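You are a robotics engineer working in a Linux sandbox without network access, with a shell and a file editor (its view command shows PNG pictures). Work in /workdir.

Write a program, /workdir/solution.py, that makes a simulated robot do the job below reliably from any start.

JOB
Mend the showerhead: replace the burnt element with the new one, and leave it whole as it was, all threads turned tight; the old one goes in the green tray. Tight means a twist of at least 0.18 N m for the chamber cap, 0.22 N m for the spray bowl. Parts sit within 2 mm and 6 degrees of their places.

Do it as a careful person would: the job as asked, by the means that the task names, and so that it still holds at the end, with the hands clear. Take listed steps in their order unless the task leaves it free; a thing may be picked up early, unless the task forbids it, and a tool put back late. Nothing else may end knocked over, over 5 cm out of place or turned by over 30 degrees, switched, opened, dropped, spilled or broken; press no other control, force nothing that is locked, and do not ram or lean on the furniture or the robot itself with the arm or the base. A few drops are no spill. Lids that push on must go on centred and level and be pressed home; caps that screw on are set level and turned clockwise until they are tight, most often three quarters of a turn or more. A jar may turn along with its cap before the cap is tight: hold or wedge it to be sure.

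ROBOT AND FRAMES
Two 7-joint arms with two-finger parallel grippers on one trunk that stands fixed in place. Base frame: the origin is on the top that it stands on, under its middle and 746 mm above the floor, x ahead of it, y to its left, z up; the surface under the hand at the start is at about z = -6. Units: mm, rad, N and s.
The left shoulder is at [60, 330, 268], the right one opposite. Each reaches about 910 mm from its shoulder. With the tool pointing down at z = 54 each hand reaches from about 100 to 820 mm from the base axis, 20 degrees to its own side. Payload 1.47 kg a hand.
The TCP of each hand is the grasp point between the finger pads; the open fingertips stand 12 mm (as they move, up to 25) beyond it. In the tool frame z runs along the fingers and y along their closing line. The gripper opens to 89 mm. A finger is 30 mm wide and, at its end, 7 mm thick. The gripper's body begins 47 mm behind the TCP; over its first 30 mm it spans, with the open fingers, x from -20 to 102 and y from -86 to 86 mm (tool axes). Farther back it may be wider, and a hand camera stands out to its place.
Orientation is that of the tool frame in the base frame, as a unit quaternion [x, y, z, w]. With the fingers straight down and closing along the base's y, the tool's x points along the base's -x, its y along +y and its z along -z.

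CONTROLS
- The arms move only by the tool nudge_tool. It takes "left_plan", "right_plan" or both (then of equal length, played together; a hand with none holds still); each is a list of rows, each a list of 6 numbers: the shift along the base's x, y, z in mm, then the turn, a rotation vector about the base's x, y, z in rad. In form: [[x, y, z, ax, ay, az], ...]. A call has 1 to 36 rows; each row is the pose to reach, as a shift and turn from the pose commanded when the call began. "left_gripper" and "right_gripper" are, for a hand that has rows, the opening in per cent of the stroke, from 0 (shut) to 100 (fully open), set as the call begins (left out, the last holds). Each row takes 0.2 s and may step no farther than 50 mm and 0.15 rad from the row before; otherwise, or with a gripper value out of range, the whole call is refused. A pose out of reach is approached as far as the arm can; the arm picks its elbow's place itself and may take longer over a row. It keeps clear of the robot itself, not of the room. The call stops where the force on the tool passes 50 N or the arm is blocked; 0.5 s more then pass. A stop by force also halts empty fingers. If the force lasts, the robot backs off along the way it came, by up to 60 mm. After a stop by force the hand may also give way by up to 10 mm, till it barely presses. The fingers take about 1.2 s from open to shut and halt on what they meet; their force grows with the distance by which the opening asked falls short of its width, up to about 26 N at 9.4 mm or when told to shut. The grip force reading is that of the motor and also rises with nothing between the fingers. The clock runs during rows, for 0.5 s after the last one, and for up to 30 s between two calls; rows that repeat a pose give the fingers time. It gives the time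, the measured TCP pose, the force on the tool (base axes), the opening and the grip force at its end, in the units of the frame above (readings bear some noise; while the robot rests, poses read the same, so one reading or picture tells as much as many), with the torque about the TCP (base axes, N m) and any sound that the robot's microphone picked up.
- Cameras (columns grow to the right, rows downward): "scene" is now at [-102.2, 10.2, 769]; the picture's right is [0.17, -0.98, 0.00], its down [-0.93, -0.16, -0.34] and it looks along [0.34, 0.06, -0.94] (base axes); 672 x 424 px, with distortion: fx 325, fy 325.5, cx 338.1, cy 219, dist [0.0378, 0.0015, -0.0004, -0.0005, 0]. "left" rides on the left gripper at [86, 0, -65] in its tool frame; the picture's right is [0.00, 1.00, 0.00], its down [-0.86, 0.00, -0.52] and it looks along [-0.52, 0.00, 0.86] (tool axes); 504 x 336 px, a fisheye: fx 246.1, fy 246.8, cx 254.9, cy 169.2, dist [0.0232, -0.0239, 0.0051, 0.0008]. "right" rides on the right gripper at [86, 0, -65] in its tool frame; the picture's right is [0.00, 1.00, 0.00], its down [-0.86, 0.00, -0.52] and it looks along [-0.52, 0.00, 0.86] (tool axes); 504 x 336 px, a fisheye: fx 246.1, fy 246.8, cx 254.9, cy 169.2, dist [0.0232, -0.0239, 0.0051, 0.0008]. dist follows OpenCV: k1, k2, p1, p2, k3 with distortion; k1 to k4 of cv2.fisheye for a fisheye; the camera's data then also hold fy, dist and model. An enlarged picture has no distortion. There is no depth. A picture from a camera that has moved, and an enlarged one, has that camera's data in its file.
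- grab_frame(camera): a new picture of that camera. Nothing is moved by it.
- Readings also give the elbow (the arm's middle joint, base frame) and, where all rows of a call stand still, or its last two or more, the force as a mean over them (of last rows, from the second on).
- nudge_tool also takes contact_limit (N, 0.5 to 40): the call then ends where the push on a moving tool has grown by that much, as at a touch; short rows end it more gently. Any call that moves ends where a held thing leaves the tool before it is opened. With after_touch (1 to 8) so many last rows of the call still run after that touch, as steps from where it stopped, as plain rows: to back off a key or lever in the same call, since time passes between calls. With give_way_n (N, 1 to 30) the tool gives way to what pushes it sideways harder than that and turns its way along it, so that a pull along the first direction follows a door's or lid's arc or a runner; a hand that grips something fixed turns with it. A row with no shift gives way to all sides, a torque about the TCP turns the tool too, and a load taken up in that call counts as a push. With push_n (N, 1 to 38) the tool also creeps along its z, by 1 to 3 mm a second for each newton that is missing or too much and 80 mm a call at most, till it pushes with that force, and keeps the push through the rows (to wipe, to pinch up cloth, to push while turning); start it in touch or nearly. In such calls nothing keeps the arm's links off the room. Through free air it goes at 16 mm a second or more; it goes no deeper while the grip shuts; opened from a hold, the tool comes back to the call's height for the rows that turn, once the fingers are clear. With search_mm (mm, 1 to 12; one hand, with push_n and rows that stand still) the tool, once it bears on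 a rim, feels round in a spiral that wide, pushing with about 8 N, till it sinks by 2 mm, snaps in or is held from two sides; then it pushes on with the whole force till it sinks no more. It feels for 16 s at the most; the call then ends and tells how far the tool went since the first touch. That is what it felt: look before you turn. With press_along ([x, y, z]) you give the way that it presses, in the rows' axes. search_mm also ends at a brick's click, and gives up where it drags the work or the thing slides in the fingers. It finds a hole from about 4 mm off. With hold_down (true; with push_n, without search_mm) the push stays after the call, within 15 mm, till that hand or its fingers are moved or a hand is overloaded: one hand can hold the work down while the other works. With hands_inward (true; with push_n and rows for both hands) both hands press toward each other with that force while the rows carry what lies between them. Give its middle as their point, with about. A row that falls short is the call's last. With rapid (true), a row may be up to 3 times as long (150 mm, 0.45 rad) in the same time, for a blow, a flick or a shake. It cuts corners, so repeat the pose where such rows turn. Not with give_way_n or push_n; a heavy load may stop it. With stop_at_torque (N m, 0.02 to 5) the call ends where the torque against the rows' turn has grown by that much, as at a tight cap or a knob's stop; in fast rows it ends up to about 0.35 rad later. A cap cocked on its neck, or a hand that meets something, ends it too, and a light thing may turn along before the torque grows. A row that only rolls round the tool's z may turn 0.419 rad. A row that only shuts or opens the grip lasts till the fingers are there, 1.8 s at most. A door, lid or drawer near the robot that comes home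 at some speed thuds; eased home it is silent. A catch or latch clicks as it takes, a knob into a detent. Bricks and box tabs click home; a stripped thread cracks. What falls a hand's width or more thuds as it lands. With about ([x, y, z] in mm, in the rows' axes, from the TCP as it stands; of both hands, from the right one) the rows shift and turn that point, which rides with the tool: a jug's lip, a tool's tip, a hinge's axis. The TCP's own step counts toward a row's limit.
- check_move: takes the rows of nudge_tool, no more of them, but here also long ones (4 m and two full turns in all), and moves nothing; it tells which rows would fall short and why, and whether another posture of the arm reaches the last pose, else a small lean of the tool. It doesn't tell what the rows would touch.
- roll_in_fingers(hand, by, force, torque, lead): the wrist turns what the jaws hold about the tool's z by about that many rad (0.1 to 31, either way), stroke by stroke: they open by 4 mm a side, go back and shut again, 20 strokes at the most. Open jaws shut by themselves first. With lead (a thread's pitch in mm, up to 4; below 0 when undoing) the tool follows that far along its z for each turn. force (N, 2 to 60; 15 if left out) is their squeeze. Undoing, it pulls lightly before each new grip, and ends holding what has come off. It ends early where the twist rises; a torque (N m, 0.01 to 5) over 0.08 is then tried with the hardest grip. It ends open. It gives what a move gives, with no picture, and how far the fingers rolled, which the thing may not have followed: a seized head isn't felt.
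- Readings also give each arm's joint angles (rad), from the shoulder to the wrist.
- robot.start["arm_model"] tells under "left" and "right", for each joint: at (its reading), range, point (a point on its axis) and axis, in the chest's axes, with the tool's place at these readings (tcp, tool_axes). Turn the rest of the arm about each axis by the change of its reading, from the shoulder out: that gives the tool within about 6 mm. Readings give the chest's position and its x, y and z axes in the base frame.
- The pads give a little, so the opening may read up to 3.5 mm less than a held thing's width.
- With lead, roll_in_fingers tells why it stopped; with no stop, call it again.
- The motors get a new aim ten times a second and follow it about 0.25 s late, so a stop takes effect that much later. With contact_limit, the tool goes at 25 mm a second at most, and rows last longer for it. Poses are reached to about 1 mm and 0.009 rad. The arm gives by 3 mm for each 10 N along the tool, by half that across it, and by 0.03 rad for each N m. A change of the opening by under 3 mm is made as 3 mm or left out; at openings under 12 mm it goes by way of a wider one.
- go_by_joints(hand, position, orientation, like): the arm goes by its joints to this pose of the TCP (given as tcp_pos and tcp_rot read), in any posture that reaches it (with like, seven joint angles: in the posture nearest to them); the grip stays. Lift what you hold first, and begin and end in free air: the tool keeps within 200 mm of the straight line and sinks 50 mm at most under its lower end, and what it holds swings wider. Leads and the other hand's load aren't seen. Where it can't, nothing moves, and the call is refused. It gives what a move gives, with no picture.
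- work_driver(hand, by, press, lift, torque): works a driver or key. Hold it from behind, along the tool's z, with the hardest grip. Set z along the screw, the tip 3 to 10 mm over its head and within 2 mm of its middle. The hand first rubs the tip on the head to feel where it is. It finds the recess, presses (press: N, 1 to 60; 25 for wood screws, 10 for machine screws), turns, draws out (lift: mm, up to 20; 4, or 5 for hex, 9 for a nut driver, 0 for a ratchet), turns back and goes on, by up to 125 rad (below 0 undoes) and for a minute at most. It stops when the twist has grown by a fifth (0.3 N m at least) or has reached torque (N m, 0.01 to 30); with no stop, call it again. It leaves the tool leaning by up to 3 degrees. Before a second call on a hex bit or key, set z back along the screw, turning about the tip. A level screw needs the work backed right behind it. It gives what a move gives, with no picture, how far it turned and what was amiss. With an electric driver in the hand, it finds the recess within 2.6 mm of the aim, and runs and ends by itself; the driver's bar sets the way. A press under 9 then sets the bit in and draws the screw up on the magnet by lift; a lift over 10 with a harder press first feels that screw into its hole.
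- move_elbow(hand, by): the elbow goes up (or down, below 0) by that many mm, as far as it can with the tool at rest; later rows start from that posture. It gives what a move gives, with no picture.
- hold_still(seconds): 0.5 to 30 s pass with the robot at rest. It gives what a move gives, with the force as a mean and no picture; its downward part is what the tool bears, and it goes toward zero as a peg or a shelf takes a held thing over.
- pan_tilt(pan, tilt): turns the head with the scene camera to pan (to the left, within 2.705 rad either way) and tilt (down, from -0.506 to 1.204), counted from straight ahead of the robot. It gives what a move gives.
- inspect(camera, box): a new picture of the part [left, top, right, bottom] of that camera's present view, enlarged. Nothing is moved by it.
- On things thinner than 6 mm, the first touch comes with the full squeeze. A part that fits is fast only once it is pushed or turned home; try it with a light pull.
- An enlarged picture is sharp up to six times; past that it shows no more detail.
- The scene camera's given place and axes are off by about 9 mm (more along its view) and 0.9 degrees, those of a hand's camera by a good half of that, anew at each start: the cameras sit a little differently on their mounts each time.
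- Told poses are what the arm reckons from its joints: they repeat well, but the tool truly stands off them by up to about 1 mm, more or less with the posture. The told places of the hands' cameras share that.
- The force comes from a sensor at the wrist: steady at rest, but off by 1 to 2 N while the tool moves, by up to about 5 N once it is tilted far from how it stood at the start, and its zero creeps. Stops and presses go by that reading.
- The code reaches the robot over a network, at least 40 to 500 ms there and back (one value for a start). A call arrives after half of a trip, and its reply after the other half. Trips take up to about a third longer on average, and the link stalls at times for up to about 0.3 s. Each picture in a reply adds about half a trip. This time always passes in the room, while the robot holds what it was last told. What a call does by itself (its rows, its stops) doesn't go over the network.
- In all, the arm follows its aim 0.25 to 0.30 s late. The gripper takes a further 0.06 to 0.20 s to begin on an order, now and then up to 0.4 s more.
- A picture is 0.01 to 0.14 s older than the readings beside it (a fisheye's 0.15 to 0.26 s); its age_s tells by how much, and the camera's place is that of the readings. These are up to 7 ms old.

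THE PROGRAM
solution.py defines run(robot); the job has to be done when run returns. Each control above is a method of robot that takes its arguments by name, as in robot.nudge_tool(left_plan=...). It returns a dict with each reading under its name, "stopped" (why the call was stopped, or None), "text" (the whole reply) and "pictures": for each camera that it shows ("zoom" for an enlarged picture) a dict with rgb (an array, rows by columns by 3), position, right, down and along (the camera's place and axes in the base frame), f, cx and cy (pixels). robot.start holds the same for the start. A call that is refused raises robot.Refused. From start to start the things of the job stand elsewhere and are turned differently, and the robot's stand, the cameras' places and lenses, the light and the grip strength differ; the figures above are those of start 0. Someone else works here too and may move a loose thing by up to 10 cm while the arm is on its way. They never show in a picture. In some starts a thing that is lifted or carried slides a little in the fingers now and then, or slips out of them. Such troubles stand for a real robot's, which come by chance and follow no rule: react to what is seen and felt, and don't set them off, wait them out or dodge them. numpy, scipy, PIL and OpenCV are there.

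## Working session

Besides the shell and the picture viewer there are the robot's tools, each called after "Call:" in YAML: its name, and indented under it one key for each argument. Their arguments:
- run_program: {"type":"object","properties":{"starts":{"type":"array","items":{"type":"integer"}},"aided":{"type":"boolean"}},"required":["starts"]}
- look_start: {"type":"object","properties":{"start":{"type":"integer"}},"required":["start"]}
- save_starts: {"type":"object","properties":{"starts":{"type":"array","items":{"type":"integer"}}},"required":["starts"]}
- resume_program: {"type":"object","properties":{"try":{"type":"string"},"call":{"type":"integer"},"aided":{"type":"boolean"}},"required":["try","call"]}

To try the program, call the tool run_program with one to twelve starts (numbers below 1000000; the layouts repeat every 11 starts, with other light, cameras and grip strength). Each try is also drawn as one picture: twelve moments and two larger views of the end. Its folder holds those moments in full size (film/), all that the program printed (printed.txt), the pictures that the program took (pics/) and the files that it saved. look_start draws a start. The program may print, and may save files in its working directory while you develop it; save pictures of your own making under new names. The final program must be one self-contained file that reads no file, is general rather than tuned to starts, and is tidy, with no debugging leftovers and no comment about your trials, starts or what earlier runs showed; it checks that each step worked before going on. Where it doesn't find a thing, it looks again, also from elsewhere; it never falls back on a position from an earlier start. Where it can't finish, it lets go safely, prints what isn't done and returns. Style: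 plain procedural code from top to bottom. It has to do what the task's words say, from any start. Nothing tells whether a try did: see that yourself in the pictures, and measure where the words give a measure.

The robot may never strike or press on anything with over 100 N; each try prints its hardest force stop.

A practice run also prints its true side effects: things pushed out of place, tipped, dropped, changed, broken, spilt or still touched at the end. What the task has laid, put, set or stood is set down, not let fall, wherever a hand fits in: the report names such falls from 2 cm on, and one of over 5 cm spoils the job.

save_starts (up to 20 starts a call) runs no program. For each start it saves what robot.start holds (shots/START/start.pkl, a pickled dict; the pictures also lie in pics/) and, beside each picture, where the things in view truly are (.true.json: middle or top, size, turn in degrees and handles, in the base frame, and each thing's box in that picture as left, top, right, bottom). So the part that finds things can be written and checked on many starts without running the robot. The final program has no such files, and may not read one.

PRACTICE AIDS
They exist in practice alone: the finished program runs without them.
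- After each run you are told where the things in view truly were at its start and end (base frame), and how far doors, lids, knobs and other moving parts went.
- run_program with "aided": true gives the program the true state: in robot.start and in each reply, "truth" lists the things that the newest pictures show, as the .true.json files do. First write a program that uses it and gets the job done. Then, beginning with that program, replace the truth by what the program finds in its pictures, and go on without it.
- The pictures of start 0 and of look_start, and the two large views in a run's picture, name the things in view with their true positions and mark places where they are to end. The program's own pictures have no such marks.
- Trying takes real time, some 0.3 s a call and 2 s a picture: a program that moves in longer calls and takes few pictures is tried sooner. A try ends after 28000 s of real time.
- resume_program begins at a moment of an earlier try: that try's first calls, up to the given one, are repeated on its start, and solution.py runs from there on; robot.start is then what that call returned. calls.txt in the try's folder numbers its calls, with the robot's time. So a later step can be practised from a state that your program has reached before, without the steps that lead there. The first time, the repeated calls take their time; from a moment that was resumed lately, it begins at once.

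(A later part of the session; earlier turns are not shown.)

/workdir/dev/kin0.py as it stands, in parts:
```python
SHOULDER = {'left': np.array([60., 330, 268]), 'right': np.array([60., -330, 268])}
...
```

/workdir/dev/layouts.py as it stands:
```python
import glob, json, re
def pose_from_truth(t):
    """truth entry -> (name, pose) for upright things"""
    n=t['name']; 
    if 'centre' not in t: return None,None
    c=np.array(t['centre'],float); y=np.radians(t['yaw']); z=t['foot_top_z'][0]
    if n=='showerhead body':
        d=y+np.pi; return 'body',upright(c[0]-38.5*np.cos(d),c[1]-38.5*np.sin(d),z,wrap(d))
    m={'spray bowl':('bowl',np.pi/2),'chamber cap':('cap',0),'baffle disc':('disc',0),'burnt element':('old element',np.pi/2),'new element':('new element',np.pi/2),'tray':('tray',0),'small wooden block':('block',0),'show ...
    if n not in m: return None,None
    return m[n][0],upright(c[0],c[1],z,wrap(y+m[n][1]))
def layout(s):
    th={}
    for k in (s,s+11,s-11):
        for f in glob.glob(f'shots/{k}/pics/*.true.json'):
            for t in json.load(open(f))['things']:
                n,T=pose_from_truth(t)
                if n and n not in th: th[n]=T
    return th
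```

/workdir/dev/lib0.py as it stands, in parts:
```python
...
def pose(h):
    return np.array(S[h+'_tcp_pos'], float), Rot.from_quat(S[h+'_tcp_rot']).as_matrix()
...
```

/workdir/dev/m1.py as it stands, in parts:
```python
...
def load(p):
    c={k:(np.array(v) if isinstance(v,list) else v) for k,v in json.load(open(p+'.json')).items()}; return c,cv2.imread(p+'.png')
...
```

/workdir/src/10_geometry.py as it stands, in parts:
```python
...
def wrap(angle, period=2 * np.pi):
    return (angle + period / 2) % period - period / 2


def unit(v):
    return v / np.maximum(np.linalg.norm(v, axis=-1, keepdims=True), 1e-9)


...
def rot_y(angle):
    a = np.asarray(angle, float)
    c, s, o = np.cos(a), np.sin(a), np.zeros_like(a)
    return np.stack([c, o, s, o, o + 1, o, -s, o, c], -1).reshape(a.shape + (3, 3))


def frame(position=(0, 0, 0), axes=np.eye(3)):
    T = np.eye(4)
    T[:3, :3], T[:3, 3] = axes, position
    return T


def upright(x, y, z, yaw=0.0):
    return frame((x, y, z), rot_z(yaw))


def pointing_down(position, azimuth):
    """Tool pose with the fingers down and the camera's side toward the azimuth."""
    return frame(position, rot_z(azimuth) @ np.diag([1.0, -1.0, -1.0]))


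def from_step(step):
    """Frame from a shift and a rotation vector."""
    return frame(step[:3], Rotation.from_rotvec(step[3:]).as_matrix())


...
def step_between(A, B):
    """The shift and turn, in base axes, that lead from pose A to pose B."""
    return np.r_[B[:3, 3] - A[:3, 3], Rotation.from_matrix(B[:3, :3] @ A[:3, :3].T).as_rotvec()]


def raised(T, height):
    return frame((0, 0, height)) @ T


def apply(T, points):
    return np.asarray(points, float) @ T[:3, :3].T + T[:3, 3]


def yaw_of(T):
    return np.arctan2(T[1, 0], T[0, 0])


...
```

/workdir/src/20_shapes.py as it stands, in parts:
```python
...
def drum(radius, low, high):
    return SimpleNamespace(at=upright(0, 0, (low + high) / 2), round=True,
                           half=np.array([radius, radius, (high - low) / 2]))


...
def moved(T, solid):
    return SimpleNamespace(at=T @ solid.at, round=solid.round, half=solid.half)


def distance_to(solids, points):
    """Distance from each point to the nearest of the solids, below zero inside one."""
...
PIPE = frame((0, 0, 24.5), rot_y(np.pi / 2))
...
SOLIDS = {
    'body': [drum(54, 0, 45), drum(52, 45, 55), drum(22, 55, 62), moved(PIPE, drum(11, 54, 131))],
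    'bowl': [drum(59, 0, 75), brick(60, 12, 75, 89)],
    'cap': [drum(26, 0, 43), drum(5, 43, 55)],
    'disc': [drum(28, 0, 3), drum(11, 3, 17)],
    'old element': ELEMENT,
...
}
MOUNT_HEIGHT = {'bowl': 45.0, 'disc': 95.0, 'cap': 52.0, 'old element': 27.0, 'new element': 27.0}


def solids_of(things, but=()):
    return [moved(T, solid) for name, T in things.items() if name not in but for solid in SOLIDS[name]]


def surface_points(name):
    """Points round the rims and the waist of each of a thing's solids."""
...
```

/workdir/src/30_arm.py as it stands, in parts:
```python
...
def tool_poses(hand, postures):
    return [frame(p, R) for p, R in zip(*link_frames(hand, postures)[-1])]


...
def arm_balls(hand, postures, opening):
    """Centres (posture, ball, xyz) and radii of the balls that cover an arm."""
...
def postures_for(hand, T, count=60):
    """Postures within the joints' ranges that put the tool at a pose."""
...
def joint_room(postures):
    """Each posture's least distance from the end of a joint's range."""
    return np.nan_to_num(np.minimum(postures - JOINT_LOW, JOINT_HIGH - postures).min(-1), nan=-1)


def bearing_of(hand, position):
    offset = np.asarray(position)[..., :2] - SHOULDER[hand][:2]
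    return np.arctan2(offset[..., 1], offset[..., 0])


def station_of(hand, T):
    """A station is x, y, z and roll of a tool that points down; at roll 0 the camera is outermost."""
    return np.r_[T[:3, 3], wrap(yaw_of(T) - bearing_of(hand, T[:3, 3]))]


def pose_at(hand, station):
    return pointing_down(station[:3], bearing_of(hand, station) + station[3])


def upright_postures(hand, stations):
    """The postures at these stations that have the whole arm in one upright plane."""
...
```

```bash
cd /workdir && python3 - <<'EOF'
s=open('src/20_shapes.py').read()
s=s.replace("""MOUNT_HEIGHT = {'bowl': 45.0, 'disc': 95.0, 'cap': 52.0, 'old element': 27.0, 'new element': 27.0}
""","""
# For each part: the height of its seat on the body, how far it must rise to come clear of the rest,
# the height of the TCP that grips it, the width gripped and the opening that goes round it.
PARTS = {
    'bowl': SimpleNamespace(seat=45, clear=80, grip=102, width=12, opening=40, round=False),
    'disc': SimpleNamespace(seat=95, clear=26, grip=29.5, width=22, opening=44, round=True),
    'cap': SimpleNamespace(seat=52, clear=50, grip=40, width=52, opening=70, round=True),
    'old element': SimpleNamespace(seat=27, clear=48, grip=72.5, width=12, opening=36, round=False),
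    'new element': SimpleNamespace(seat=27, clear=48, grip=72.5, width=12, opening=36, round=False),
}
""")
open('src/20_shapes.py','w').write(s)
EOF
cat > src/40_plan.py <<'EOF'
# ---------------------------------------------------------------- planning

WIDE_GAP = 22.0
HOLD_OPENING = 40.0
LOOK_HEIGHT = 60.0
ROLLS = np.linspace(-ROLL_LIMIT, ROLL_LIMIT, 15)
STROKES = np.arange(6)[:, None] + np.arange(10)


def ball_gaps(centres, radii, other_centres, other_radii):
    """Gap between each posture of one arm and each posture of the other."""
    d = cdist(centres.reshape(-1, 3), other_centres.reshape(-1, 3))
    d = (d.reshape(-1, *other_centres.shape[:2]) - other_radii).min(2)
    return (d.reshape(*centres.shape[:2], -1) - radii[:, None]).min(1)


def room_gaps(w, hand, postures, opening, solids):
    """For each posture the arm's gap to the solids, the table, the trunk and itself."""
    centres, radii = arm_balls(hand, np.nan_to_num(postures), opening)
    gaps = distance_to(solids + TRUNK, centres) - radii
    far, near = centres[:, PAST_WRIST], centres[:, NEAR_SHOULDER]
    own = (np.linalg.norm(far[:, :, None] - near[:, None], axis=-1) - radii[NEAR_SHOULDER]).min(2)
    own = np.minimum(own, distance_to(ARM_FEET, far)) - radii[PAST_WRIST]
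    above = (centres[..., 2] - radii - w.table)[:, :FINGERS.start] + 8
    return np.where(joint_room(postures) > 0.03, np.c_[gaps, own, above].min(1), -np.inf)


def present_balls(w, hand):
    return arm_balls(hand, w.posture[hand], w.opening[hand])


def arm_gaps(w, hand, postures, opening, but=()):
    """For each posture the arm's gap to everything known but the things named."""
    gaps = room_gaps(w, hand, postures, opening, solids_of(w.things, but) + w.unknown)
    balls = arm_balls(hand, np.nan_to_num(postures), opening)
    return np.minimum(gaps, ball_gaps(*balls, *present_balls(w, OTHER[hand]))[:, 0])


def load_gaps(w, hand, points, but=()):
    """Gap from each set of points on a load to everything known but the things named."""
    centres, radii = present_balls(w, OTHER[hand])
    to_arm = (cdist(points.reshape(-1, 3), centres[0]) - radii).min(1).reshape(points.shape[:-1])
    solids = solids_of(w.things, but) + w.unknown + TRUNK + ARM_FEET
    return np.minimum(distance_to(solids, points), to_arm).min(-1)


def through(corners, longest_step):
    """Points along a chain of corners, in steps no longer than given for each coordinate."""
    legs = [np.linspace(a, b, 2 + int(np.max(np.abs(b - a) / longest_step)))
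            for a, b in zip(corners, corners[1:])]
    return np.vstack(legs)


def route_gap(w, hand, corners):
    """The least gap of the arm and its load on the way through these stations."""
    stations = through(corners, [15, 15, 15, 0.15])
    postures = upright_postures(hand, stations)
    if np.abs(np.diff(postures[:, 0])).max() > 1:
        return -np.inf
    gap = arm_gaps(w, hand, postures, w.opening[hand]).min()
    if hand in w.load and gap > 0:
        points = apply(w.load[hand].in_tool, surface_points(w.load[hand].name))
        points = np.array([apply(pose_at(hand, station), points) for station in stations])
        gap = min(gap, load_gaps(w, hand, points).min() + 8)
    return gap


def plan_route(w, hand, start, goal):
    """Stations that lead up, across and down from start to goal, low and roomy; None if there are none."""
    lowest, across = max(start[2], goal[2]), unit(np.r_[start[1] - goal[1], goal[0] - start[0]])
    rolls = ((start[3] + goal[3]) / 2, start[3], goal[3], 0)
    options = sorted(product((0, 20, 45, 80, 130, 200, 280), (0, 70, -70, 160, -160, 280, -280), range(4)),
                     key=lambda option: np.abs(option) @ (1, 0.5, 10))
    best, least = None, np.inf
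    for option in options:
        cost = np.abs(option) @ (1, 0.5, 10)
        if cost >= least:
            break
        rise, aside, timing = option
        via = np.r_[(start[:2] + goal[:2]) / 2 + aside * across, lowest + rise, rolls[timing]]
        corners = [start, np.r_[start[:2], via[2], start[3]], via, np.r_[goal[:2], via[2], goal[3]], goal]
        if aside == timing == 0:
            del corners[2]
        gap = route_gap(w, hand, corners[1:-1])
        cost += 15 * max(0, WIDE_GAP - gap)
        if gap > (10 if hand in w.load else 3) and cost < least:
            best, least = corners, cost
    return best


def nearest_posture(hand, T, like):
    postures = postures_for(hand, T, 300)
    return postures[np.linalg.norm(postures - like, axis=1).argmin()] if len(postures) else None


def plan_swing(w, hand, goal):
    """Postures that lead from the present one to the goal by the joints, and their least gap."""
    start, chance = w.posture[hand], np.random.default_rng(0)
    vias = [nearest_posture(hand, raised(tool_poses(hand, end)[0], rise), end)
            for rise in (80, 160, 260) for end in (start, goal)]
    vias = [via for via in vias if via is not None] + [(start + goal) / 2]
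    vias += [via + chance.normal(0, 0.4, 7) for _ in range(25) for via in vias]
    wanted = min(WIDE_GAP, *arm_gaps(w, hand, np.array([start, goal]), w.opening[hand])) - 2
    best, widest = None, -np.inf
    for corners in [[start, goal]] + [[start, via, goal] for via in vias]:
        gap = arm_gaps(w, hand, through(corners, 0.04), w.opening[hand]).min()
        if gap > widest:
            best, widest = corners, gap
        if gap >= wanted:
            break
    return best if widest >= min(wanted, 5) else None


def grip_stations(hand, name, T):
    """The stations from which the hand can grip a part that stands at this pose."""
    position = apply(T, (0, 0, PARTS[name].grip))
    along = wrap(yaw_of(T) - bearing_of(hand, position) + np.array([0, np.pi]))
    rolls = ROLLS if PARTS[name].round else along[np.abs(along) <= ROLL_LIMIT]
    return np.array([np.r_[position, roll] for roll in rolls])


def roomiest(w, hand, stations, opening, but=()):
    """Of the stations, that with most room on the way down to it and least to roll, and its gap."""
    heights = np.linspace(0, LOOK_HEIGHT, 4)
    postures = upright_postures(hand, [s + (0, 0, z, 0) for s, z in product(stations, heights)])
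    gaps = arm_gaps(w, hand, postures, opening, but).reshape(len(stations), -1).min(1)
    roll = stations[:, 3]
    merit = np.minimum(gaps, WIDE_GAP) - np.abs(roll + w.posture[hand][6]) - 0.5 * np.abs(roll)
    return stations[merit.argmax()], gaps[merit.argmax()]


def hold_pose(body, out, side):
    """Tool pose on the pipe, leaning out from the bowl and to one side, its tips just off the table."""
    past_axis = (21 - (HOLD_OPENING / 2 + 6) * abs(np.sin(side))) / np.cos(side) - 15 * np.sin(out)
    lean = from_step([108, 0, PIPE[2, 3], side, 0, 0]) @ frame(axes=rot_y(out))
    return body @ lean @ pointing_down((0, 0, 25 - min(past_axis / np.cos(out), 14)), 0)


def plan_hold(w, worker, body, errands):
    """The roomiest way to hold the body at this pose while the worker turns above it; None if none."""
    holder, solids = OTHER[worker], solids_of(w.things, but=w.mounted + ['body'])
    heights = [w.table + PARTS[name].seat + PARTS[name].grip for name in ('cap', 'bowl')] + [220]
    turning = upright_postures(worker, [(*body[:2, 3], z, roll) for roll, z in product(ROLLS, heights)])
    turning_gaps = room_gaps(w, worker, turning, 70, solids).reshape(len(ROLLS), -1).min(1)
    if turning_gaps[STROKES].min(1).max() < 5:
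        return None
    sweep, best = arm_balls(worker, np.nan_to_num(turning), 70), None
    solids.append(moved(body, drum(50, 45, 220)))
    for out, side in product(np.radians([10, 20, 30]), np.radians([0, -15, 15, -30, 30])):
        postures = postures_for(holder, hold_pose(body, out, side), 40)
        postures = postures[(joint_room(postures) > 0.12) & (np.abs(postures[:, 2]) < 1.3)
                            & (np.abs(postures[:, 4]) < 1.6) & (postures[:, 5] > 0.25)]
        gaps = room_gaps(w, holder, postures, HOLD_OPENING, solids)
        postures, gaps = postures[gaps > 5], gaps[gaps > 5]
        if not len(postures):
            continue
        balls = arm_balls(holder, postures, HOLD_OPENING)
        between = ball_gaps(*balls, *sweep).reshape(len(postures), len(ROLLS), -1).min(2)
        gaps = np.minimum(np.minimum(between, turning_gaps)[:, STROKES].min(2), gaps[:, None])
        blocked = sum(ball_gaps(*balls, *errand).max(1) < WIDE_GAP for errand in errands)
        awkward = 3 * np.abs(postures[:, 2]) + 5 * abs(side) + 6 * blocked
        merit = np.minimum(gaps, WIDE_GAP) + 0.02 * gaps - awkward[:, None]
        i, j = np.unravel_index(merit.argmax(), merit.shape)
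        if gaps[i, j] > 5 and (best is None or merit[i, j] > best.merit):
            best = SimpleNamespace(merit=merit[i, j], gap=gaps[i, j], lean=(out, side), posture=postures[i],
                                   rolls=ROLLS[STROKES[j, [0, -1]]])
    return best


def plan_shift(w, hand, goal):
    """Stations for taking the whole showerhead by its rib to the goal; None if the way isn't free."""
    start, together = w.things['body'], w.mounted + ['body']
    step = step_between(start, goal)
    way = [upright(*(start[:3, 3] + s[:3]), yaw_of(start) + s[5])
           for s in through([0 * step, step], [8, 8, 8, 1, 1, 0.06])]
    rib = np.linalg.inv(start) @ w.things['bowl']
    points = np.vstack([surface_points('body'), apply(rib, surface_points('bowl'))])
    solids = solids_of(w.things, together)
    gaps = distance_to(solids + TRUNK + ARM_FEET, np.array([apply(T, points) for T in way])).min(1)
    if gaps.min() < min(12, gaps[0] - 1, w.home_gap - 1):
        return None
    best, widest = None, 5
    for first in grip_stations(hand, 'bowl', w.things['bowl']):
        on_body = np.linalg.inv(start) @ pose_at(hand, first)
        stations = np.array([station_of(hand, T @ on_body) for T in way])
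        stations[:, 3] = np.unwrap(stations[:, 3])
        ends = stations[[0, -1]] + (0, 0, LOOK_HEIGHT, 0)
        gap = room_gaps(w, hand, upright_postures(hand, np.vstack([stations, ends])), 40, solids).min()
        gap = min(gap, WIDE_GAP) - np.abs(stations[:, 3]).max()
        if gap > widest:
            best, widest = stations, gap
    return best


def errands_of(w, hand):
    """Balls of the arm's free postures at the new element and at the tray; None if it has none."""
    errands = []
    for name, stations in (('new element', grip_stations(hand, 'new element', w.things['new element'])),
                           ('tray', [np.r_[apply(w.things['tray'], (0, 0, 77)), roll] for roll in ROLLS])):
        postures = upright_postures(hand, stations)
        gaps = room_gaps(w, hand, postures, 36, solids_of(w.things, w.mounted + ['body', name]))
        if gaps.max() < 0 or postures[0, 3] < 0.8:
            return None
        errands.append(arm_balls(hand, postures[gaps >= min(gaps.max(), 10)], 36))
    return errands


def plan_site(w):
    """Choose the hand that works, where the showerhead stands meanwhile, and how it is held."""
    home = w.things['body']
    errands = {hand: errands_of(w, hand) for hand in HANDS}
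    shifts = [reach * np.array([np.cos(a), np.sin(a)]) for reach in (35, 70, 110, 160)
              for a in np.radians(range(0, 360, 30))]
    sites = [(0.03 * np.linalg.norm(shift) + 3 * abs(turn), shift, turn)
             for shift, turn in product([np.zeros(2)] + shifts, np.radians(range(-120, 121, 15)))]
    best = None
    for cost, shift, turn in sorted(sites, key=lambda site: site[0]):
        cost += 4 * (cost > 0)
        if best is not None and best.merit > WIDE_GAP - 2 - cost:
            break
        body = upright(*(home[:2, 3] + shift), w.table, yaw_of(home) + turn)
        movers = [hand for hand in HANDS if cost and plan_shift(w, hand, body) is not None]
        for worker in HANDS:
            hold = errands[worker] and (movers or not cost) and plan_hold(w, worker, body, errands[worker])
            if hold and (best is None or hold.merit - cost > best.merit):
                best = SimpleNamespace(merit=hold.merit - cost, body=body, hold=hold, worker=worker,
                                       movers=sorted(movers, key=lambda hand: hand != worker))
    return best


def free_spots(w, hand, name):
    """Poses for a part on bare table, the best first. The table is known to reach between what stands on it."""
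    radius = max(solid.half[0] for solid in SOLIDS[name])
    feet = np.vstack([apply(T, surface_points(thing)) for thing, T in w.things.items()])
    feet = np.vstack([feet[feet[:, 2] < w.table + 10, :2], w.on_table])
    hull = ConvexHull(feet).equations
    body = w.things['body'][:2, 3]
    spots = body + np.array(list(product(range(-450, 451, 15), repeat=2)))
    inside = -(spots @ hull[:, :2].T + hull[:, 2]).max(1) - radius
    spots = spots[inside > 0]
    points = np.stack([np.c_[spots, np.full(len(spots), w.table + z)] for z in (5, 50, 100, 160)], 1)
    room = load_gaps(w, hand, points) - radius
    postures = upright_postures(hand, np.c_[spots, np.full(len(spots), 100), np.zeros(len(spots))])
    cramped = np.maximum(np.abs(np.nan_to_num(postures[:, 3], nan=9) - 1.9) - 0.6, 0)
    merit = np.minimum(room, 55) - 0.15 * np.linalg.norm(spots - body, axis=1) - 60 * cramped
    return [upright(*spots[i], w.table) for i in np.argsort(-merit) if room[i] > 15]


EOF
cat > dev/t2.py <<'EOF'
import glob,time
for f in sorted(glob.glob('src/*.py')): exec(open(f).read())
exec(open('dev/layouts.py').read())
np.set_printoptions(precision=2, suppress=True, linewidth=200)
def world(s):
    th=layout(s); z=th['body'][2,3]
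    if s==9: th['tray']=upright(90,-531,z,-1.3); th['block']=upright(209,-362,z,0)
    if s==10: th['tray']=upright(193,136,z,0.9); th['block']=upright(10,130,z,0); th['leaflet']=upright(-230,-60,z,2.9)
    if 'tray' not in th: th['tray']=upright(*{1:(42,-146),2:(60,-163),3:(8,-147),4:(139,-124),5:(86,-144),6:(50,-175),7:(74,-152),8:(85,-127)}[s],z,1.5)
    w=SimpleNamespace(things=th,table=z,mounted=['bowl'],unknown=[],home_gap=99,load={},opening={h:40 for h in HANDS},
       posture={h:upright_postures(h,[310,np.sign(SHOULDER[h][1])*500,400,0])[0] for h in HANDS},on_table=[(x,y) for x in (-40,115) for y in (-390,390)])
    return w
if __name__=='__main__':
  for s in range(11):
    w=world(s); b=w.things['body']; t=time.time()
    p=plan_site(w); d=step_between(b,p.body)
    print(s,p.worker,p.movers,d[:2].round(),round(np.degrees(d[5])),'gap',round(p.hold.gap),round(p.merit),np.degrees(p.hold.lean),p.hold.posture,p.hold.rolls,f'{time.time()-t:.1f}')
    w.things['body']=p.body; w.things['bowl']=raised(p.body,45); H=OTHER[p.worker]
    w.posture[p.worker]=upright_postures(p.worker,[*p.body[:2,3],210,p.hold.rolls.mean()])[0]
    q=nearest_posture(H,hold_pose(p.body,*p.hold.lean)@frame((0,0,-50)),p.hold.posture); t=time.time()
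    c=plan_swing(w,H,q); print('    swing',c and (len(c),arm_gaps(w,H,through(c,.04),40).min().round()),f'{time.time()-t:.1f}',end=' ')
    w.posture[H]=p.hold.posture; del w.things['bowl']
    for n in ('bowl','disc','cap'):
        T=free_spots(w,p.worker,n)[0]; w.things[n]=T; print(n,T[:2,3].round(),end=' ')
    print(f'{time.time()-t:.1f}')
EOF
python3 dev/t2.py
```

```text
0 left ['left', 'right'] [ 30. -18.] 45 gap 21 5 [ 30. -30.] [ 1.63  0.52  0.06  2.01 -0.79  1.11  0.23] [-2.8  0.8] 18.2
    swing None 0.6 bowl [ 236. -250.] disc [296. -25.] cap [311. 170.] 0.7
1 left ['left', 'right'] [0. 0.] -15 gap 19 8 [10. 30.] [-2.71 -1.88 -1.24  1.33 -1.39  1.78  0.38] [-2.8  0.8] 16.2
    swing None 0.7 bowl [236.  26.] disc [ 11. 131.] cap [281. 146.] 0.8
2 left ['left', 'right'] [30. 18.] 105 gap 28 6 [30. 30.] [ 2.72  1.12 -1.12  1.76  0.44  1.37 -1.92] [-0.8  2.8] 22.6
    swing None 1.0 bowl [ 219. -204.] disc [249.  36.] cap [144.  -9.] 1.0
3 left ['left', 'right'] [30. 18.] -45 gap 22 12 [20.  0.] [ 0.49  1.15  1.1   1.44 -0.77  1.43  0.85] [-2.8  0.8] 5.5
    swing (3, np.float64(28.0)) 0.0 bowl [ 231. -232.] disc [261.  23.] cap [ 351. -157.] 0.1
4 right ['right', 'left'] [ 30. -18.] 15 gap 24 15 [30. 15.] [ 0.13  0.06  0.05  2.64 -0.27  1.   -0.69] [-2.8  0.8] 1.2
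    swing (2, np.float64(31.0)) 0.0 bowl [ 75. 141.] disc [300. 126.] cap [195. 111.] 0.1
5 left ['left', 'right'] [  0. -70.] -30 gap 17 4 [20. 15.] [-2.77 -1.86 -1.25  1.4  -1.48  1.95  0.69] [-2.8  0.8] 15.7
    swing None 0.6 Traceback (most recent call last):
  File "/workdir/dev/t2.py", line 24, in <module>
    T=free_spots(w,p.worker,n)[0]; w.things[n]=T; print(n,T[:2,3].round(),end=' ')
      ~~~~~~~~~~~~~~~~~~~~~~~~^^^
IndexError: list index out of range
```

```bash
cd /workdir && cat > dev/t3.py <<'EOF'
exec(open('dev/t2.py').read().split("if __name__")[0])
w=world(0)
for r in (150,160,170,180,190,200,220,250):
  for z in (72,130,200):
    q=upright_postures('right',[(60+r,-330,z,roll) for roll in (0,1.5,2.8)])
    c,R=arm_balls('right',q,36)
    d=np.linalg.norm(c[0,PAST_WRIST,None]-c[0,None,NEAR_SHOULDER],axis=-1)-R[NEAR_SHOULDER]-R[PAST_WRIST,None]
    print(r,z,q[0],room_gaps(w,'right',q,36,[]),np.unravel_index(d.argmin(),d.shape),d.min().round())
EOF
python3 dev/t3.py; grep -h "right p=" runs/011_start0/printed.txt | cut -c1-120 | head -30
```

```text
150 72 [ 0.   -1.3   0.    3.32  0.    1.12 -0.  ] [-inf -inf -inf] (np.int64(1), np.int64(0)) -12.0
150 130 [ 0.   -1.37  0.    3.17  0.    1.35 -0.  ] [-inf -inf -inf] (np.int64(1), np.int64(0)) 28.0
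150 200 [ 0.   -1.33  0.    2.96  0.    1.52 -0.  ] [54.69 29.88 -8.04] (np.int64(5), np.int64(0)) 55.0
160 72 [ 0.   -1.16  0.    3.29  0.    1.02 -0.  ] [-inf -inf -inf] (np.int64(1), np.int64(0)) -4.0
160 130 [ 0.   -1.29  0.    3.15  0.    1.28 -0.  ] [-inf -inf -inf] (np.int64(1), np.int64(0)) 34.0
160 200 [ 0.   -1.27  0.    2.94  0.    1.47 -0.  ] [64.58 39.58  0.91] (np.int64(5), np.int64(0)) 65.0
170 72 [ 0.   -1.05  0.    3.25  0.    0.93 -0.  ] [-inf -inf -inf] (np.int64(1), np.int64(0)) 4.0
170 130 [ 0.   -1.2   0.    3.13  0.    1.22 -0.  ] [39.88 39.88 16.38] (np.int64(1), np.int64(0)) 40.0
170 200 [ 0.   -1.21  0.    2.93  0.    1.43 -0.  ] [74.49 49.32 10.07] (np.int64(5), np.int64(0)) 74.0
180 72 [ 0.   -0.95  0.    3.22  0.    0.87 -0.  ] [-inf -inf -inf] (np.int64(1), np.int64(0)) 13.0
180 130 [ 0.   -1.12  0.    3.1   0.    1.16 -0.  ] [46.47 46.47 25.86] (np.int64(1), np.int64(0)) 46.0
180 200 [ 0.   -1.16  0.    2.91  0.    1.38 -0.  ] [83.97 59.09 19.38] (np.int64(4), np.int64(0)) 84.0
190 72 [ 0.   -0.86  0.    3.19  0.    0.81 -0.  ] [-inf -inf -inf] (np.int64(1), np.int64(0)) 21.0
190 130 [ 0.   -1.04  0.    3.08  0.    1.11 -0.  ] [53.42 53.42 35.43] (np.int64(1), np.int64(0)) 53.0
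190 200 [ 0.   -1.1   0.    2.9   0.    1.35 -0.  ] [93.42 68.9  28.5 ] (np.int64(4), np.int64(0)) 93.0
200 72 [ 0.   -0.78  0.    3.16  0.    0.76 -0.  ] [-inf -inf -inf] (np.int64(1), np.int64(0)) 30.0
200 130 [ 0.   -0.97  0.    3.05  0.    1.06 -0.  ] [60.67 60.67 45.08] (np.int64(1), np.int64(0)) 61.0
200 200 [ 0.   -1.04  0.    2.88  0.    1.31 -0.  ] [102.93  78.72  37.75] (np.int64(4), np.int64(0)) 103.0
220 72 [ 0.   -0.64  0.    3.1   0.    0.69 -0.  ] [48.62 48.62 48.62] (np.int64(1), np.int64(0)) 49.0
220 130 [ 0.   -0.84  0.    3.    0.    0.98 -0.  ] [75.96 75.96 64.52] (np.int64(1), np.int64(0)) 76.0
220 200 [ 0.   -0.94  0.    2.84  0.    1.24 -0.  ] [122.06  98.44  56.55] (np.int64(4), np.int64(0)) 122.0
250 72 [ 0.   -0.48  0.    3.    0.    0.62 -0.  ] [76.73 76.73 76.73] (np.int64(1), np.int64(0)) 77.0
250 130 [ 0.   -0.68  0.    2.92  0.    0.9  -0.  ] [100.4  100.4   93.93] (np.int64(1), np.int64(0)) 100.0
250 200 [ 0.   -0.79  0.    2.77  0.    1.16 -0.  ] [144.29 128.11  85.27] (np.int64(1), np.int64(0)) 144.0
move t=233.7 right p=[173.9  51.9 170.4] az=169.1 z=[ 0.004 -0.004 -1.   ] F=[-0.1, -0.5, -0.5] T=[0.08, 0.0, 0.0] w=11.
move t=237.7 right p=[ 106.8 -146.   169.6] az=99.9 z=[ 0.  0. -1.] F=[0.2, -0.4, -0.1] T=[0.06, 0.04, 0.0] w=11.9 g=25.
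move t=240.1 right p=[ 106.2 -145.8   81. ] az=100.0 z=[-0.002  0.001 -1.   ] F=[-0.2, -0.5, -0.1] T=[0.08, -0.02, 0.0] 
move t=243.3 right p=[ 107.3 -145.6   71. ] az=100.0 z=[ 0.  0. -1.] F=[0.2, -0.5, 0.8] T=[0.02, 0.04, -0.01] w=11.9 g=2
 t=244.7 right p=[ 107.3 -145.6   70.9] az=100.0 z=[ 0.  0. -1.] F=[0.1, -0.4, 0.1] T=[0.07, 0.02, 0.0] w=29.9 g=0.0 q7=
move t=246.2 right p=[ 107.4 -146.6  170. ] az=100.0 z=[ 0.001  0.002 -1.   ] F=[-0.1, -0.6, -0.6] T=[0.09, 0.0, 0.0] w=
move t=249.4 right p=[235.2  41.  142.2] az=169.1 z=[-0.293  0.054 -0.955] F=[0.3, -0.6, 0.4] T=[0.09, 0.01, -0.03] w=29
move t=252.3 right p=[286.8  78.6 160.3] az=115.1 z=[ 0.004 -0.    -1.   ] F=[-0.2, -0.3, 0.4] T=[0.04, -0.03, 0.0] w=29
move t=253.4 right p=[287.1  79.2 110.2] az=115.2 z=[ 0.004 -0.    -1.   ] F=[-0.2, -0.6, -0.1] T=[0.09, -0.03, 0.0] w=2
move t=255.5 right p=[285.8  79.6  71.1] az=115.4 z=[-0.011  0.035 -0.999] F=[-1.1, -6.3, 8.3] T=[1.17, 0.15, 0.29] w=29
 t=257.0 right p=[285.9  79.6  71. ] az=115.4 z=[-0.009  0.039 -0.999] F=[-1.0, -6.1, 8.2] T=[1.16, 0.16, 0.26] w=11.9 g
move t=258.4 right p=[287.5  77.9 155.5] az=114.6 z=[ 0.002 -0.037 -0.999] F=[-0.3, -0.7, -0.5] T=[0.11, -0.06, -0.01] w
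move t=261.0 right p=[173.4  53.3 160.1] az=168.6 z=[ 0.004  0.002 -1.   ] F=[0.1, -0.3, -0.2] T=[0.05, 0.03, 0.0] w=11.
move t=262.8 right p=[172.9  53.1 123.2] az=168.9 z=[ 0.005  0.006 -1.   ] F=[-0.2, -4.5, 16.4] T=[-0.04, -0.28, -0.06] 
move t=264.1 right p=[172.8  52.9 122.5] az=169.0 z=[ 0.003  0.008 -1.   ] F=[-0.4, -0.4, 0.7] T=[0.09, 0.02, 0.01] w=11
```

```bash
cd /workdir && cat > src/50_motion.py <<'EOF'
# ---------------------------------------------------------------- moving

def require(condition, trouble):
    if not condition:
        raise RuntimeError(trouble)


def take_readings(w, reply):
    for hand in HANDS:
        if f'{hand}_tcp_pos' in reply:
            axes = Rotation.from_quat(reply[f'{hand}_tcp_rot']).as_matrix()
            w.pose[hand] = frame(reply[f'{hand}_tcp_pos'], axes)
            w.posture[hand] = JOINT_SENSE[hand] * reply[f'{hand}_joint angles']
            w.opening[hand] = reply[f'{hand}_gripper_width']
            w.force[hand] = np.array(reply[f'{hand}_force'])
            w.twist[hand] = reply[f'{hand}_wrist_torque'][2]


def command(w, control, **arguments):
    reply = getattr(w.robot, control)(**arguments)
    take_readings(w, reply)
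    return reply


def nudge(w, hand, rows, opening=None, **options):
    """One call of nudge_tool. Tells why it was stopped, or None."""
    options[f'{hand}_plan'] = np.asarray(rows, float).tolist()
    if opening is not None:
        options[f'{hand}_gripper'] = min(100.0, opening / 0.89)
    return command(w, 'nudge_tool', **options)['stopped']


def is_at(w, hand, T, shift=4.0, turn=0.04):
    step = step_between(w.pose[hand], T)
    return np.linalg.norm(step[:3]) < shift and np.linalg.norm(step[3:]) < turn


def play(w, hand, poses, **options):
    """Lead the tool through the poses. True if it got to the last one."""
    for first in range(0, len(poses), 22):
        batch = poses[first:first + 22]
        stopped = nudge(w, hand, [step_between(w.pose[hand], T) for T in batch], **options)
        if stopped or not is_at(w, hand, batch[-1], 8, 0.025):
            return False
    return True


def eased(count):
    """Shares of a way, with a gentle start and end, in steps of at most one in so many."""
    count = int(np.ceil(count))
    steps = np.r_[0.5, np.ones(count - 1), 0.5] if count > 1 else np.ones(1)
    return np.cumsum(steps) / steps.sum()


def move_straight(w, hand, T, stride=20.0, **options):
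    start = w.pose[hand]
    step = step_between(start, T)
    steps = np.outer(eased(max(np.linalg.norm(step[:3]) / stride, np.linalg.norm(step[3:]) / 0.11)), step)
    poses = [frame(start[:3, 3] + s[:3], from_step(s)[:3, :3] @ start[:3, :3]) for s in steps]
    return play(w, hand, poses, **options)


def settle(w, hand, T):
    """Work off the little by which the arm misses a pose."""
    for _ in range(4):
        if is_at(w, hand, T, 0.3, 0.003):
            break
        move_straight(w, hand, T)


def set_fingers(w, hand, opening):
    nudge(w, hand, np.zeros((1, 6)), opening)


def weigh(w, hand):
    """The upward force on the tool at rest."""
    nudge(w, hand, np.zeros((3, 6)))
    return w.force[hand][2]


def take_posture(w, hand, posture):
    """Go to a posture by the joints, in hops short enough to keep to the planned way."""
    corners = plan_swing(w, hand, posture)
    if corners is None:
        return False
    for a, b in zip(corners, corners[1:]):
        for hop in through([a, b], [0.5, 0.5, 0.7, 0.6, 1, 1, 1.6])[1:]:
            T = tool_poses(hand, hop)[0]
            try:
                command(w, 'go_by_joints', hand=hand, position=T[:3, 3].tolist(),
                        orientation=Rotation.from_matrix(T[:3, :3]).as_quat().tolist(),
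                        like=(JOINT_SENSE[hand] * hop).tolist())
            except w.robot.Refused:
                return False
            if not is_at(w, hand, T):
                return False
    return True


def play_stations(w, hand, corners, stride):
    poses = []
    for a, b in zip(corners, corners[1:]):
        fine = np.linspace(a, b, 21)
        turning = 20 * np.abs(wrap(np.diff(bearing_of(hand, fine) + fine[:, 3]))).max()
        count = max(np.linalg.norm(b[:3] - a[:3]) / stride, turning / 0.12)
        poses += [pose_at(hand, a + share * (b - a)) for share in eased(count)]
    return play(w, hand, poses)


EOF
cat > dev/build.py <<'EOF'
import sys,glob
src=''.join(open(f).read().rstrip('\n')+'\n\n\n' for f in sorted(glob.glob('/workdir/src/*.py')))
src+=''.join(open(f).read().rstrip('\n')+'\n\n\n' for f in sys.argv[1:])
open('/workdir/solution.py','w').write(src.rstrip('\n')+'\n')
compile(src,'solution.py','exec'); print(len(src.split('\n')),'lines')
EOF
cat > dev/e13.py <<'EOF'
np.set_printoptions(precision=2, suppress=True, linewidth=200)
def run(robot):
    w=SimpleNamespace(robot=robot,pose={},posture={},opening={},force={},twist={},things={},unknown=[],table=-6,load={})
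    take_readings(w,robot.start)
    for h,s in (('left',1),('right',-1)):
        T=w.pose[h].copy(); T[2,3]=410; move_straight(w,h,T,40,opening=36)
        print(take_posture(w,h,upright_postures(h,[310,s*500,400,0])[0]))
    h='right'
    def go(*st):
        ok=play_stations(w,h,[station_of(h,w.pose[h]),np.array(st,float)],35)
        print(st,ok,w.posture[h],upright_postures(h,st)[0],step_between(w.pose[h],pose_at(h,np.array(st)))*[1,1,1,100,100,100])
    go(310,-400,200,0); go(310,-400,200,2.8); go(310,-400,200,-2.8); go(310,-400,200,0)
    go(220,50,250,0); go(220,50,250,2.8); go(220,50,250,-2.8);go(220,50,250,1); go(310,-400,200,1);
    for roll in (0,1.5,-1.5):
        for r in (215,190,175,160,145):
            go(60+r,-330,160,roll); go(60+r,-330,72,roll)
            play_stations(w,h,[station_of(h,w.pose[h]),np.array((60+r,-330,160,roll),float)],35)
        go(310,-400,200,0)
        print(take_posture(w,h,upright_postures(h,[310,-400,200,0])[0]))
EOF
python3 dev/build.py dev/e13.py
```

```text
666 lines
```

Call:
run_program:
  starts: [0]
  aided: true

```text
start 0: the program ran to its end; ended at 170 s after 84 calls; force stops 0; side effects: none; picture: runs/016_start0/film.png
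truly, at the start (base frame, mm): showerhead body middle [184.0, 90.0, 25.0], turned -102.0 degrees; new element middle [287.0, 79.0, 25.0], turned -155.0 degrees; spray bowl middle [176.0, 53.0, 84.0], turned -102.0 degrees; green tray top [107.0, -146.0, -2.0], turned -124.0 degrees; showerhead leaflet middle [458.0, 41.0, 127.0], turned -102.0 degrees; small wooden block middle [236.0, -103.0, 1.0], turned -97.0 degrees; tray middle [107.0, -146.0, 8.0], turned -124.0 degrees
truly, at the end (base frame, mm): showerhead body middle [184.0, 90.0, 25.0], turned -102.0 degrees; new element middle [287.0, 79.0, 25.0], turned -155.0 degrees; spray bowl middle [176.0, 53.0, 84.0], turned -102.0 degrees; green tray top [107.0, -146.0, -2.0], turned -124.0 degrees; small wooden block middle [236.0, -103.0, 1.0], turned -97.0 degrees; tray middle [107.0, -146.0, 8.0], turned -124.0 degrees
.1   0.2  -0.72 -0.4   0.14]
(220, -330, 160, 1.5) True [ 0.75 -1.53 -0.63  3.01 -0.64  1.64 -0.83] [ 0.   -1.29  0.    3.06  0.    1.37 -1.5 ] [ 0.2   0.5   0.7   0.28 -0.01  0.14]
(220, -330, 72, 1.5) True [ 0.81 -1.95 -1.28  3.16 -1.27  1.94 -0.68] [ 0.   -1.16  0.    3.29  0.    1.02 -1.5 ] [-0.3  -0.5  -0.9  -0.7   0.17 -0.86]
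(205, -330, 160, 1.5) True [ 0.97 -1.78 -0.7   3.01 -0.73  1.89 -0.62] [ 0.   -1.4   0.    3.09  0.    1.46 -1.5 ] [-0.5   0.7   0.1   0.57 -0.02  0.14]
(205, -330, 72, 1.5) False [ 0.83 -2.02 -1.12  3.16 -1.1   2.01 -0.65] [ 0.   -1.38  0.    3.33  0.    1.19 -1.5 ] [ -0.8   -0.4  -19.2   -0.59  -0.55   0.14]
(310, -400, 200, 0) True [ 0.73 -1.11 -0.8   2.69 -0.7   1.44  0.68] [-0.27 -0.74  0.    2.75  0.    1.14  0.  ] [-0.5   0.    0.   -0.62 -0.12  0.4 ]
True
(275, -330, 160, -1.5) True [-0.39 -0.99  0.39  2.94  0.35  1.18  1.2 ] [ 0.   -0.93  0.    2.95  0.    1.12  1.5 ] [ 0.4   0.6   0.5   0.59 -0.55  0.15]
(275, -330, 72, -1.5) True [-0.35 -0.72  0.5   3.09  0.48  0.76  1.18] [ 0.   -0.67  0.    3.11  0.    0.7   1.5 ] [-0.4  -0.3   0.1  -0.43  0.13 -0.14]
(250, -330, 160, -1.5) True [-0.37 -1.14  0.36  2.99  0.34  1.28  1.19] [ 0.   -1.08  0.    3.    0.    1.22  1.5 ] [-0.2  -0.2   0.4   0.01 -0.28 -0.14]
(250, -330, 72, -1.5) True [ 0.84 -1.45 -1.18  3.09 -1.18  1.48  2.29] [ 0.   -0.86  0.    3.19  0.    0.81  1.5 ] [ 0.4  -0.6   0.3   0.01 -0.28  0.15]
(235, -330, 160, -1.5) True [ 0.92 -1.57 -0.75  2.96 -0.76  1.7   2.3 ] [ 0.   -1.18  0.    3.04  0.    1.29  1.5 ] [-0.5   0.7   0.4   0.14  0.15  0.15]
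(235, -330, 72, -1.5) True [ 0.76 -1.52 -1.15  3.14 -1.15  1.53  2.26] [ 0.   -1.    0.    3.24  0.    0.9   1.5 ] [ 0.   -0.7  -0.2   0.15 -0.14  0.15]
(220, -330, 160, -1.5) True [ 0.89 -1.64 -0.7   2.99 -0.72  1.75  2.29] [ 0.   -1.29  0.    3.06  0.    1.37  1.5 ] [-0.5   0.   -0.1   0.14  0.15  0.15]
(220, -330, 72, -1.5) True [ 0.8  -2.01 -1.31  3.16 -1.29  2.    2.32] [ 0.   -1.16  0.    3.29  0.    1.02  1.5 ] [ 0.4   0.1   0.1  -1.13 -0.04 -0.7 ]
(205, -330, 160, -1.5) True [ 0.95 -1.78 -0.7   3.01 -0.72  1.88  2.37] [ 0.   -1.4   0.    3.09  0.    1.46  1.5 ] [-0.3   0.8   0.3  -0.43  0.13  0.15]
(205, -330, 72, -1.5) False [ 0.84 -2.02 -1.15  3.16 -1.13  2.02  2.37] [ 0.   -1.38  0.    3.33  0.    1.19  1.5 ] [ -1.6   -0.4  -16.     0.6   -0.83   0.15]
(310, -400, 200, 0) True [ 1.28 -1.72 -0.88  2.61 -1.02  2.03  1.1 ] [-0.27 -0.74  0.    2.75  0.    1.14  0.  ] [-0.1  -0.1  -0.1  -0.17  0.23  0.17]
True
```

```bash
cd /workdir && head -28 runs/016_start0/printed.txt | cut -c1-125; head -14 runs/016_start0/calls.txt
```

```text
True
True
(310, -400, 200, 0) True [-0.41 -0.74  0.13  2.74  0.09  1.15 -0.08] [-0.27 -0.74  0.    2.75  0.    1.14  0.  ] [-0.2  -0.8 
(310, -400, 200, 2.8) True [ 0.24 -0.82 -0.45  2.73 -0.35  1.21 -2.48] [-0.27 -0.74  0.    2.75  0.    1.14 -2.8 ] [ 0.2   0.
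(310, -400, 200, -2.8) True [-1.09 -0.97  0.68  2.71  0.57  1.32  2.26] [-0.27 -0.74  0.    2.75  0.    1.14  2.8 ] [-0.4   0
(310, -400, 200, 0) True [-0.42 -0.75  0.13  2.75  0.1   1.14 -0.1 ] [-0.27 -0.74  0.    2.75  0.    1.14  0.  ] [-0.3  -0.4 
(220, 50, 250, 0) True [ 0.22 -0.33  0.86  2.19  0.26  1.19 -0.22] [ 1.17 -0.2   0.    2.19  0.    1.15  0.  ] [ 0.4  -0.3  -
(220, 50, 250, 2.8) True [ 0.66 -0.23  0.48  2.19  0.11  1.16 -2.89] [ 1.17 -0.2   0.    2.19  0.    1.15 -2.8 ] [0.   0.3  0
(220, 50, 250, -2.8) True [-0.31 -0.77  1.17  2.14  0.7   1.41  2.21] [ 1.17 -0.2   0.    2.19  0.    1.15  2.8 ] [ 0.4  -0.1
(220, 50, 250, 1) True [ 0.41 -0.27  0.7   2.19  0.19  1.17 -1.16] [ 1.17 -0.2   0.    2.19  0.    1.15 -1.  ] [ 0.1  -0.8  -
(310, -400, 200, 1) True [-0.3  -0.74  0.02  2.74  0.02  1.14 -1.02] [-0.27 -0.74  0.    2.75  0.    1.14 -1.  ] [-0.3   1.  
(275, -330, 160, 0) True [-0.32 -0.97  0.33  2.94  0.29  1.16 -0.24] [ 0.   -0.93  0.    2.95  0.    1.12  0.  ] [ 0.  -0.8 -
(275, -330, 72, 0) True [-0.27 -0.71  0.4   3.1   0.39  0.74 -0.26] [ 0.   -0.67  0.    3.11  0.    0.7   0.  ] [ 1.2  0.1  0
(250, -330, 160, 0) True [-0.3  -1.12  0.3   3.    0.28  1.26 -0.26] [ 0.   -1.08  0.    3.    0.    1.22  0.  ] [ 0.2  0.   
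(250, -330, 72, 0) True [ 0.81 -1.37 -1.14  3.09 -1.13  1.4   0.76] [ 0.   -0.86  0.    3.19  0.    0.81  0.  ] [ 0.6  0.2 -0
(235, -330, 160, 0) True [ 0.87 -1.53 -0.72  2.98 -0.73  1.65  0.76] [ 0.   -1.18  0.    3.04  0.    1.29  0.  ] [-0.1  0.   
(235, -330, 72, 0) True [ 0.72 -1.45 -1.11  3.14 -1.11  1.45  0.72] [ 0.   -1.    0.    3.24  0.    0.9   0.  ] [ 0.  -0.5  0
(220, -330, 160, 0) True [ 0.83 -1.59 -0.69  3.   -0.69  1.7   0.74] [ 0.   -1.29  0.    3.06  0.    1.37  0.  ] [-0.6  0.6  
(220, -330, 72, 0) True [ 0.83 -2.02 -1.31  3.16 -1.29  2.01  0.85] [ 0.   -1.16  0.    3.29  0.    1.02  0.  ] [ 0.6 -0.7 -0
(205, -330, 160, 0) True [ 0.96 -1.79 -0.7   3.01 -0.73  1.89  0.88] [ 0.   -1.4   0.    3.09  0.    1.46  0.  ] [0.  0.7 0.9
(205, -330, 72, 0) False [ 0.82 -2.02 -1.15  3.16 -1.13  2.01  0.85] [ 0.   -1.38  0.    3.33  0.    1.19  0.  ] [ -1.8   0. 
(310, -400, 200, 0) True [ 1.08 -1.49 -0.9   2.64 -0.93  1.79  0.96] [-0.27 -0.74  0.    2.75  0.    1.14  0.  ] [ 0.7   0.3 
True
(275, -330, 160, 1.5) True [ 0.25 -0.95 -0.25  2.94 -0.22  1.15 -1.3 ] [ 0.   -0.93  0.    2.95  0.    1.12 -1.5 ] [-0.4  -0.
(275, -330, 72, 1.5) True [ 0.21 -0.7  -0.33  3.11 -0.31  0.73 -1.3 ] [ 0.   -0.67  0.    3.11  0.    0.7  -1.5 ] [ 1.   -0.2
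(250, -330, 160, 1.5) True [ 0.23 -1.11 -0.24  3.   -0.22  1.24 -1.3 ] [ 0.   -1.08  0.    3.    0.    1.22 -1.5 ] [ 0.1  -0.
(250, -330, 72, 1.5) True [ 0.38 -0.94 -0.63  3.16 -0.63  0.93 -1.11] [ 0.   -0.86  0.    3.19  0.    0.81 -1.5 ] [ 0.    0.5
(235, -330, 160, 1.5) True [ 0.44 -1.26 -0.42  3.02 -0.41  1.38 -1.11] [ 0.   -1.18  0.    3.04  0.    1.29 -1.5 ] [-0.8   0.
1 1.3 s nudge_tool
2 2.9 s go_by_joints
3 4.4 s go_by_joints
4 6.0 s go_by_joints
5 7.6 s go_by_joints
6 8.9 s nudge_tool
7 11.0 s go_by_joints
8 12.8 s go_by_joints
9 14.6 s go_by_joints
10 17.0 s nudge_tool
11 22.1 s nudge_tool
12 23.5 s nudge_tool
13 28.6 s nudge_tool
14 33.8 s nudge_tool
```

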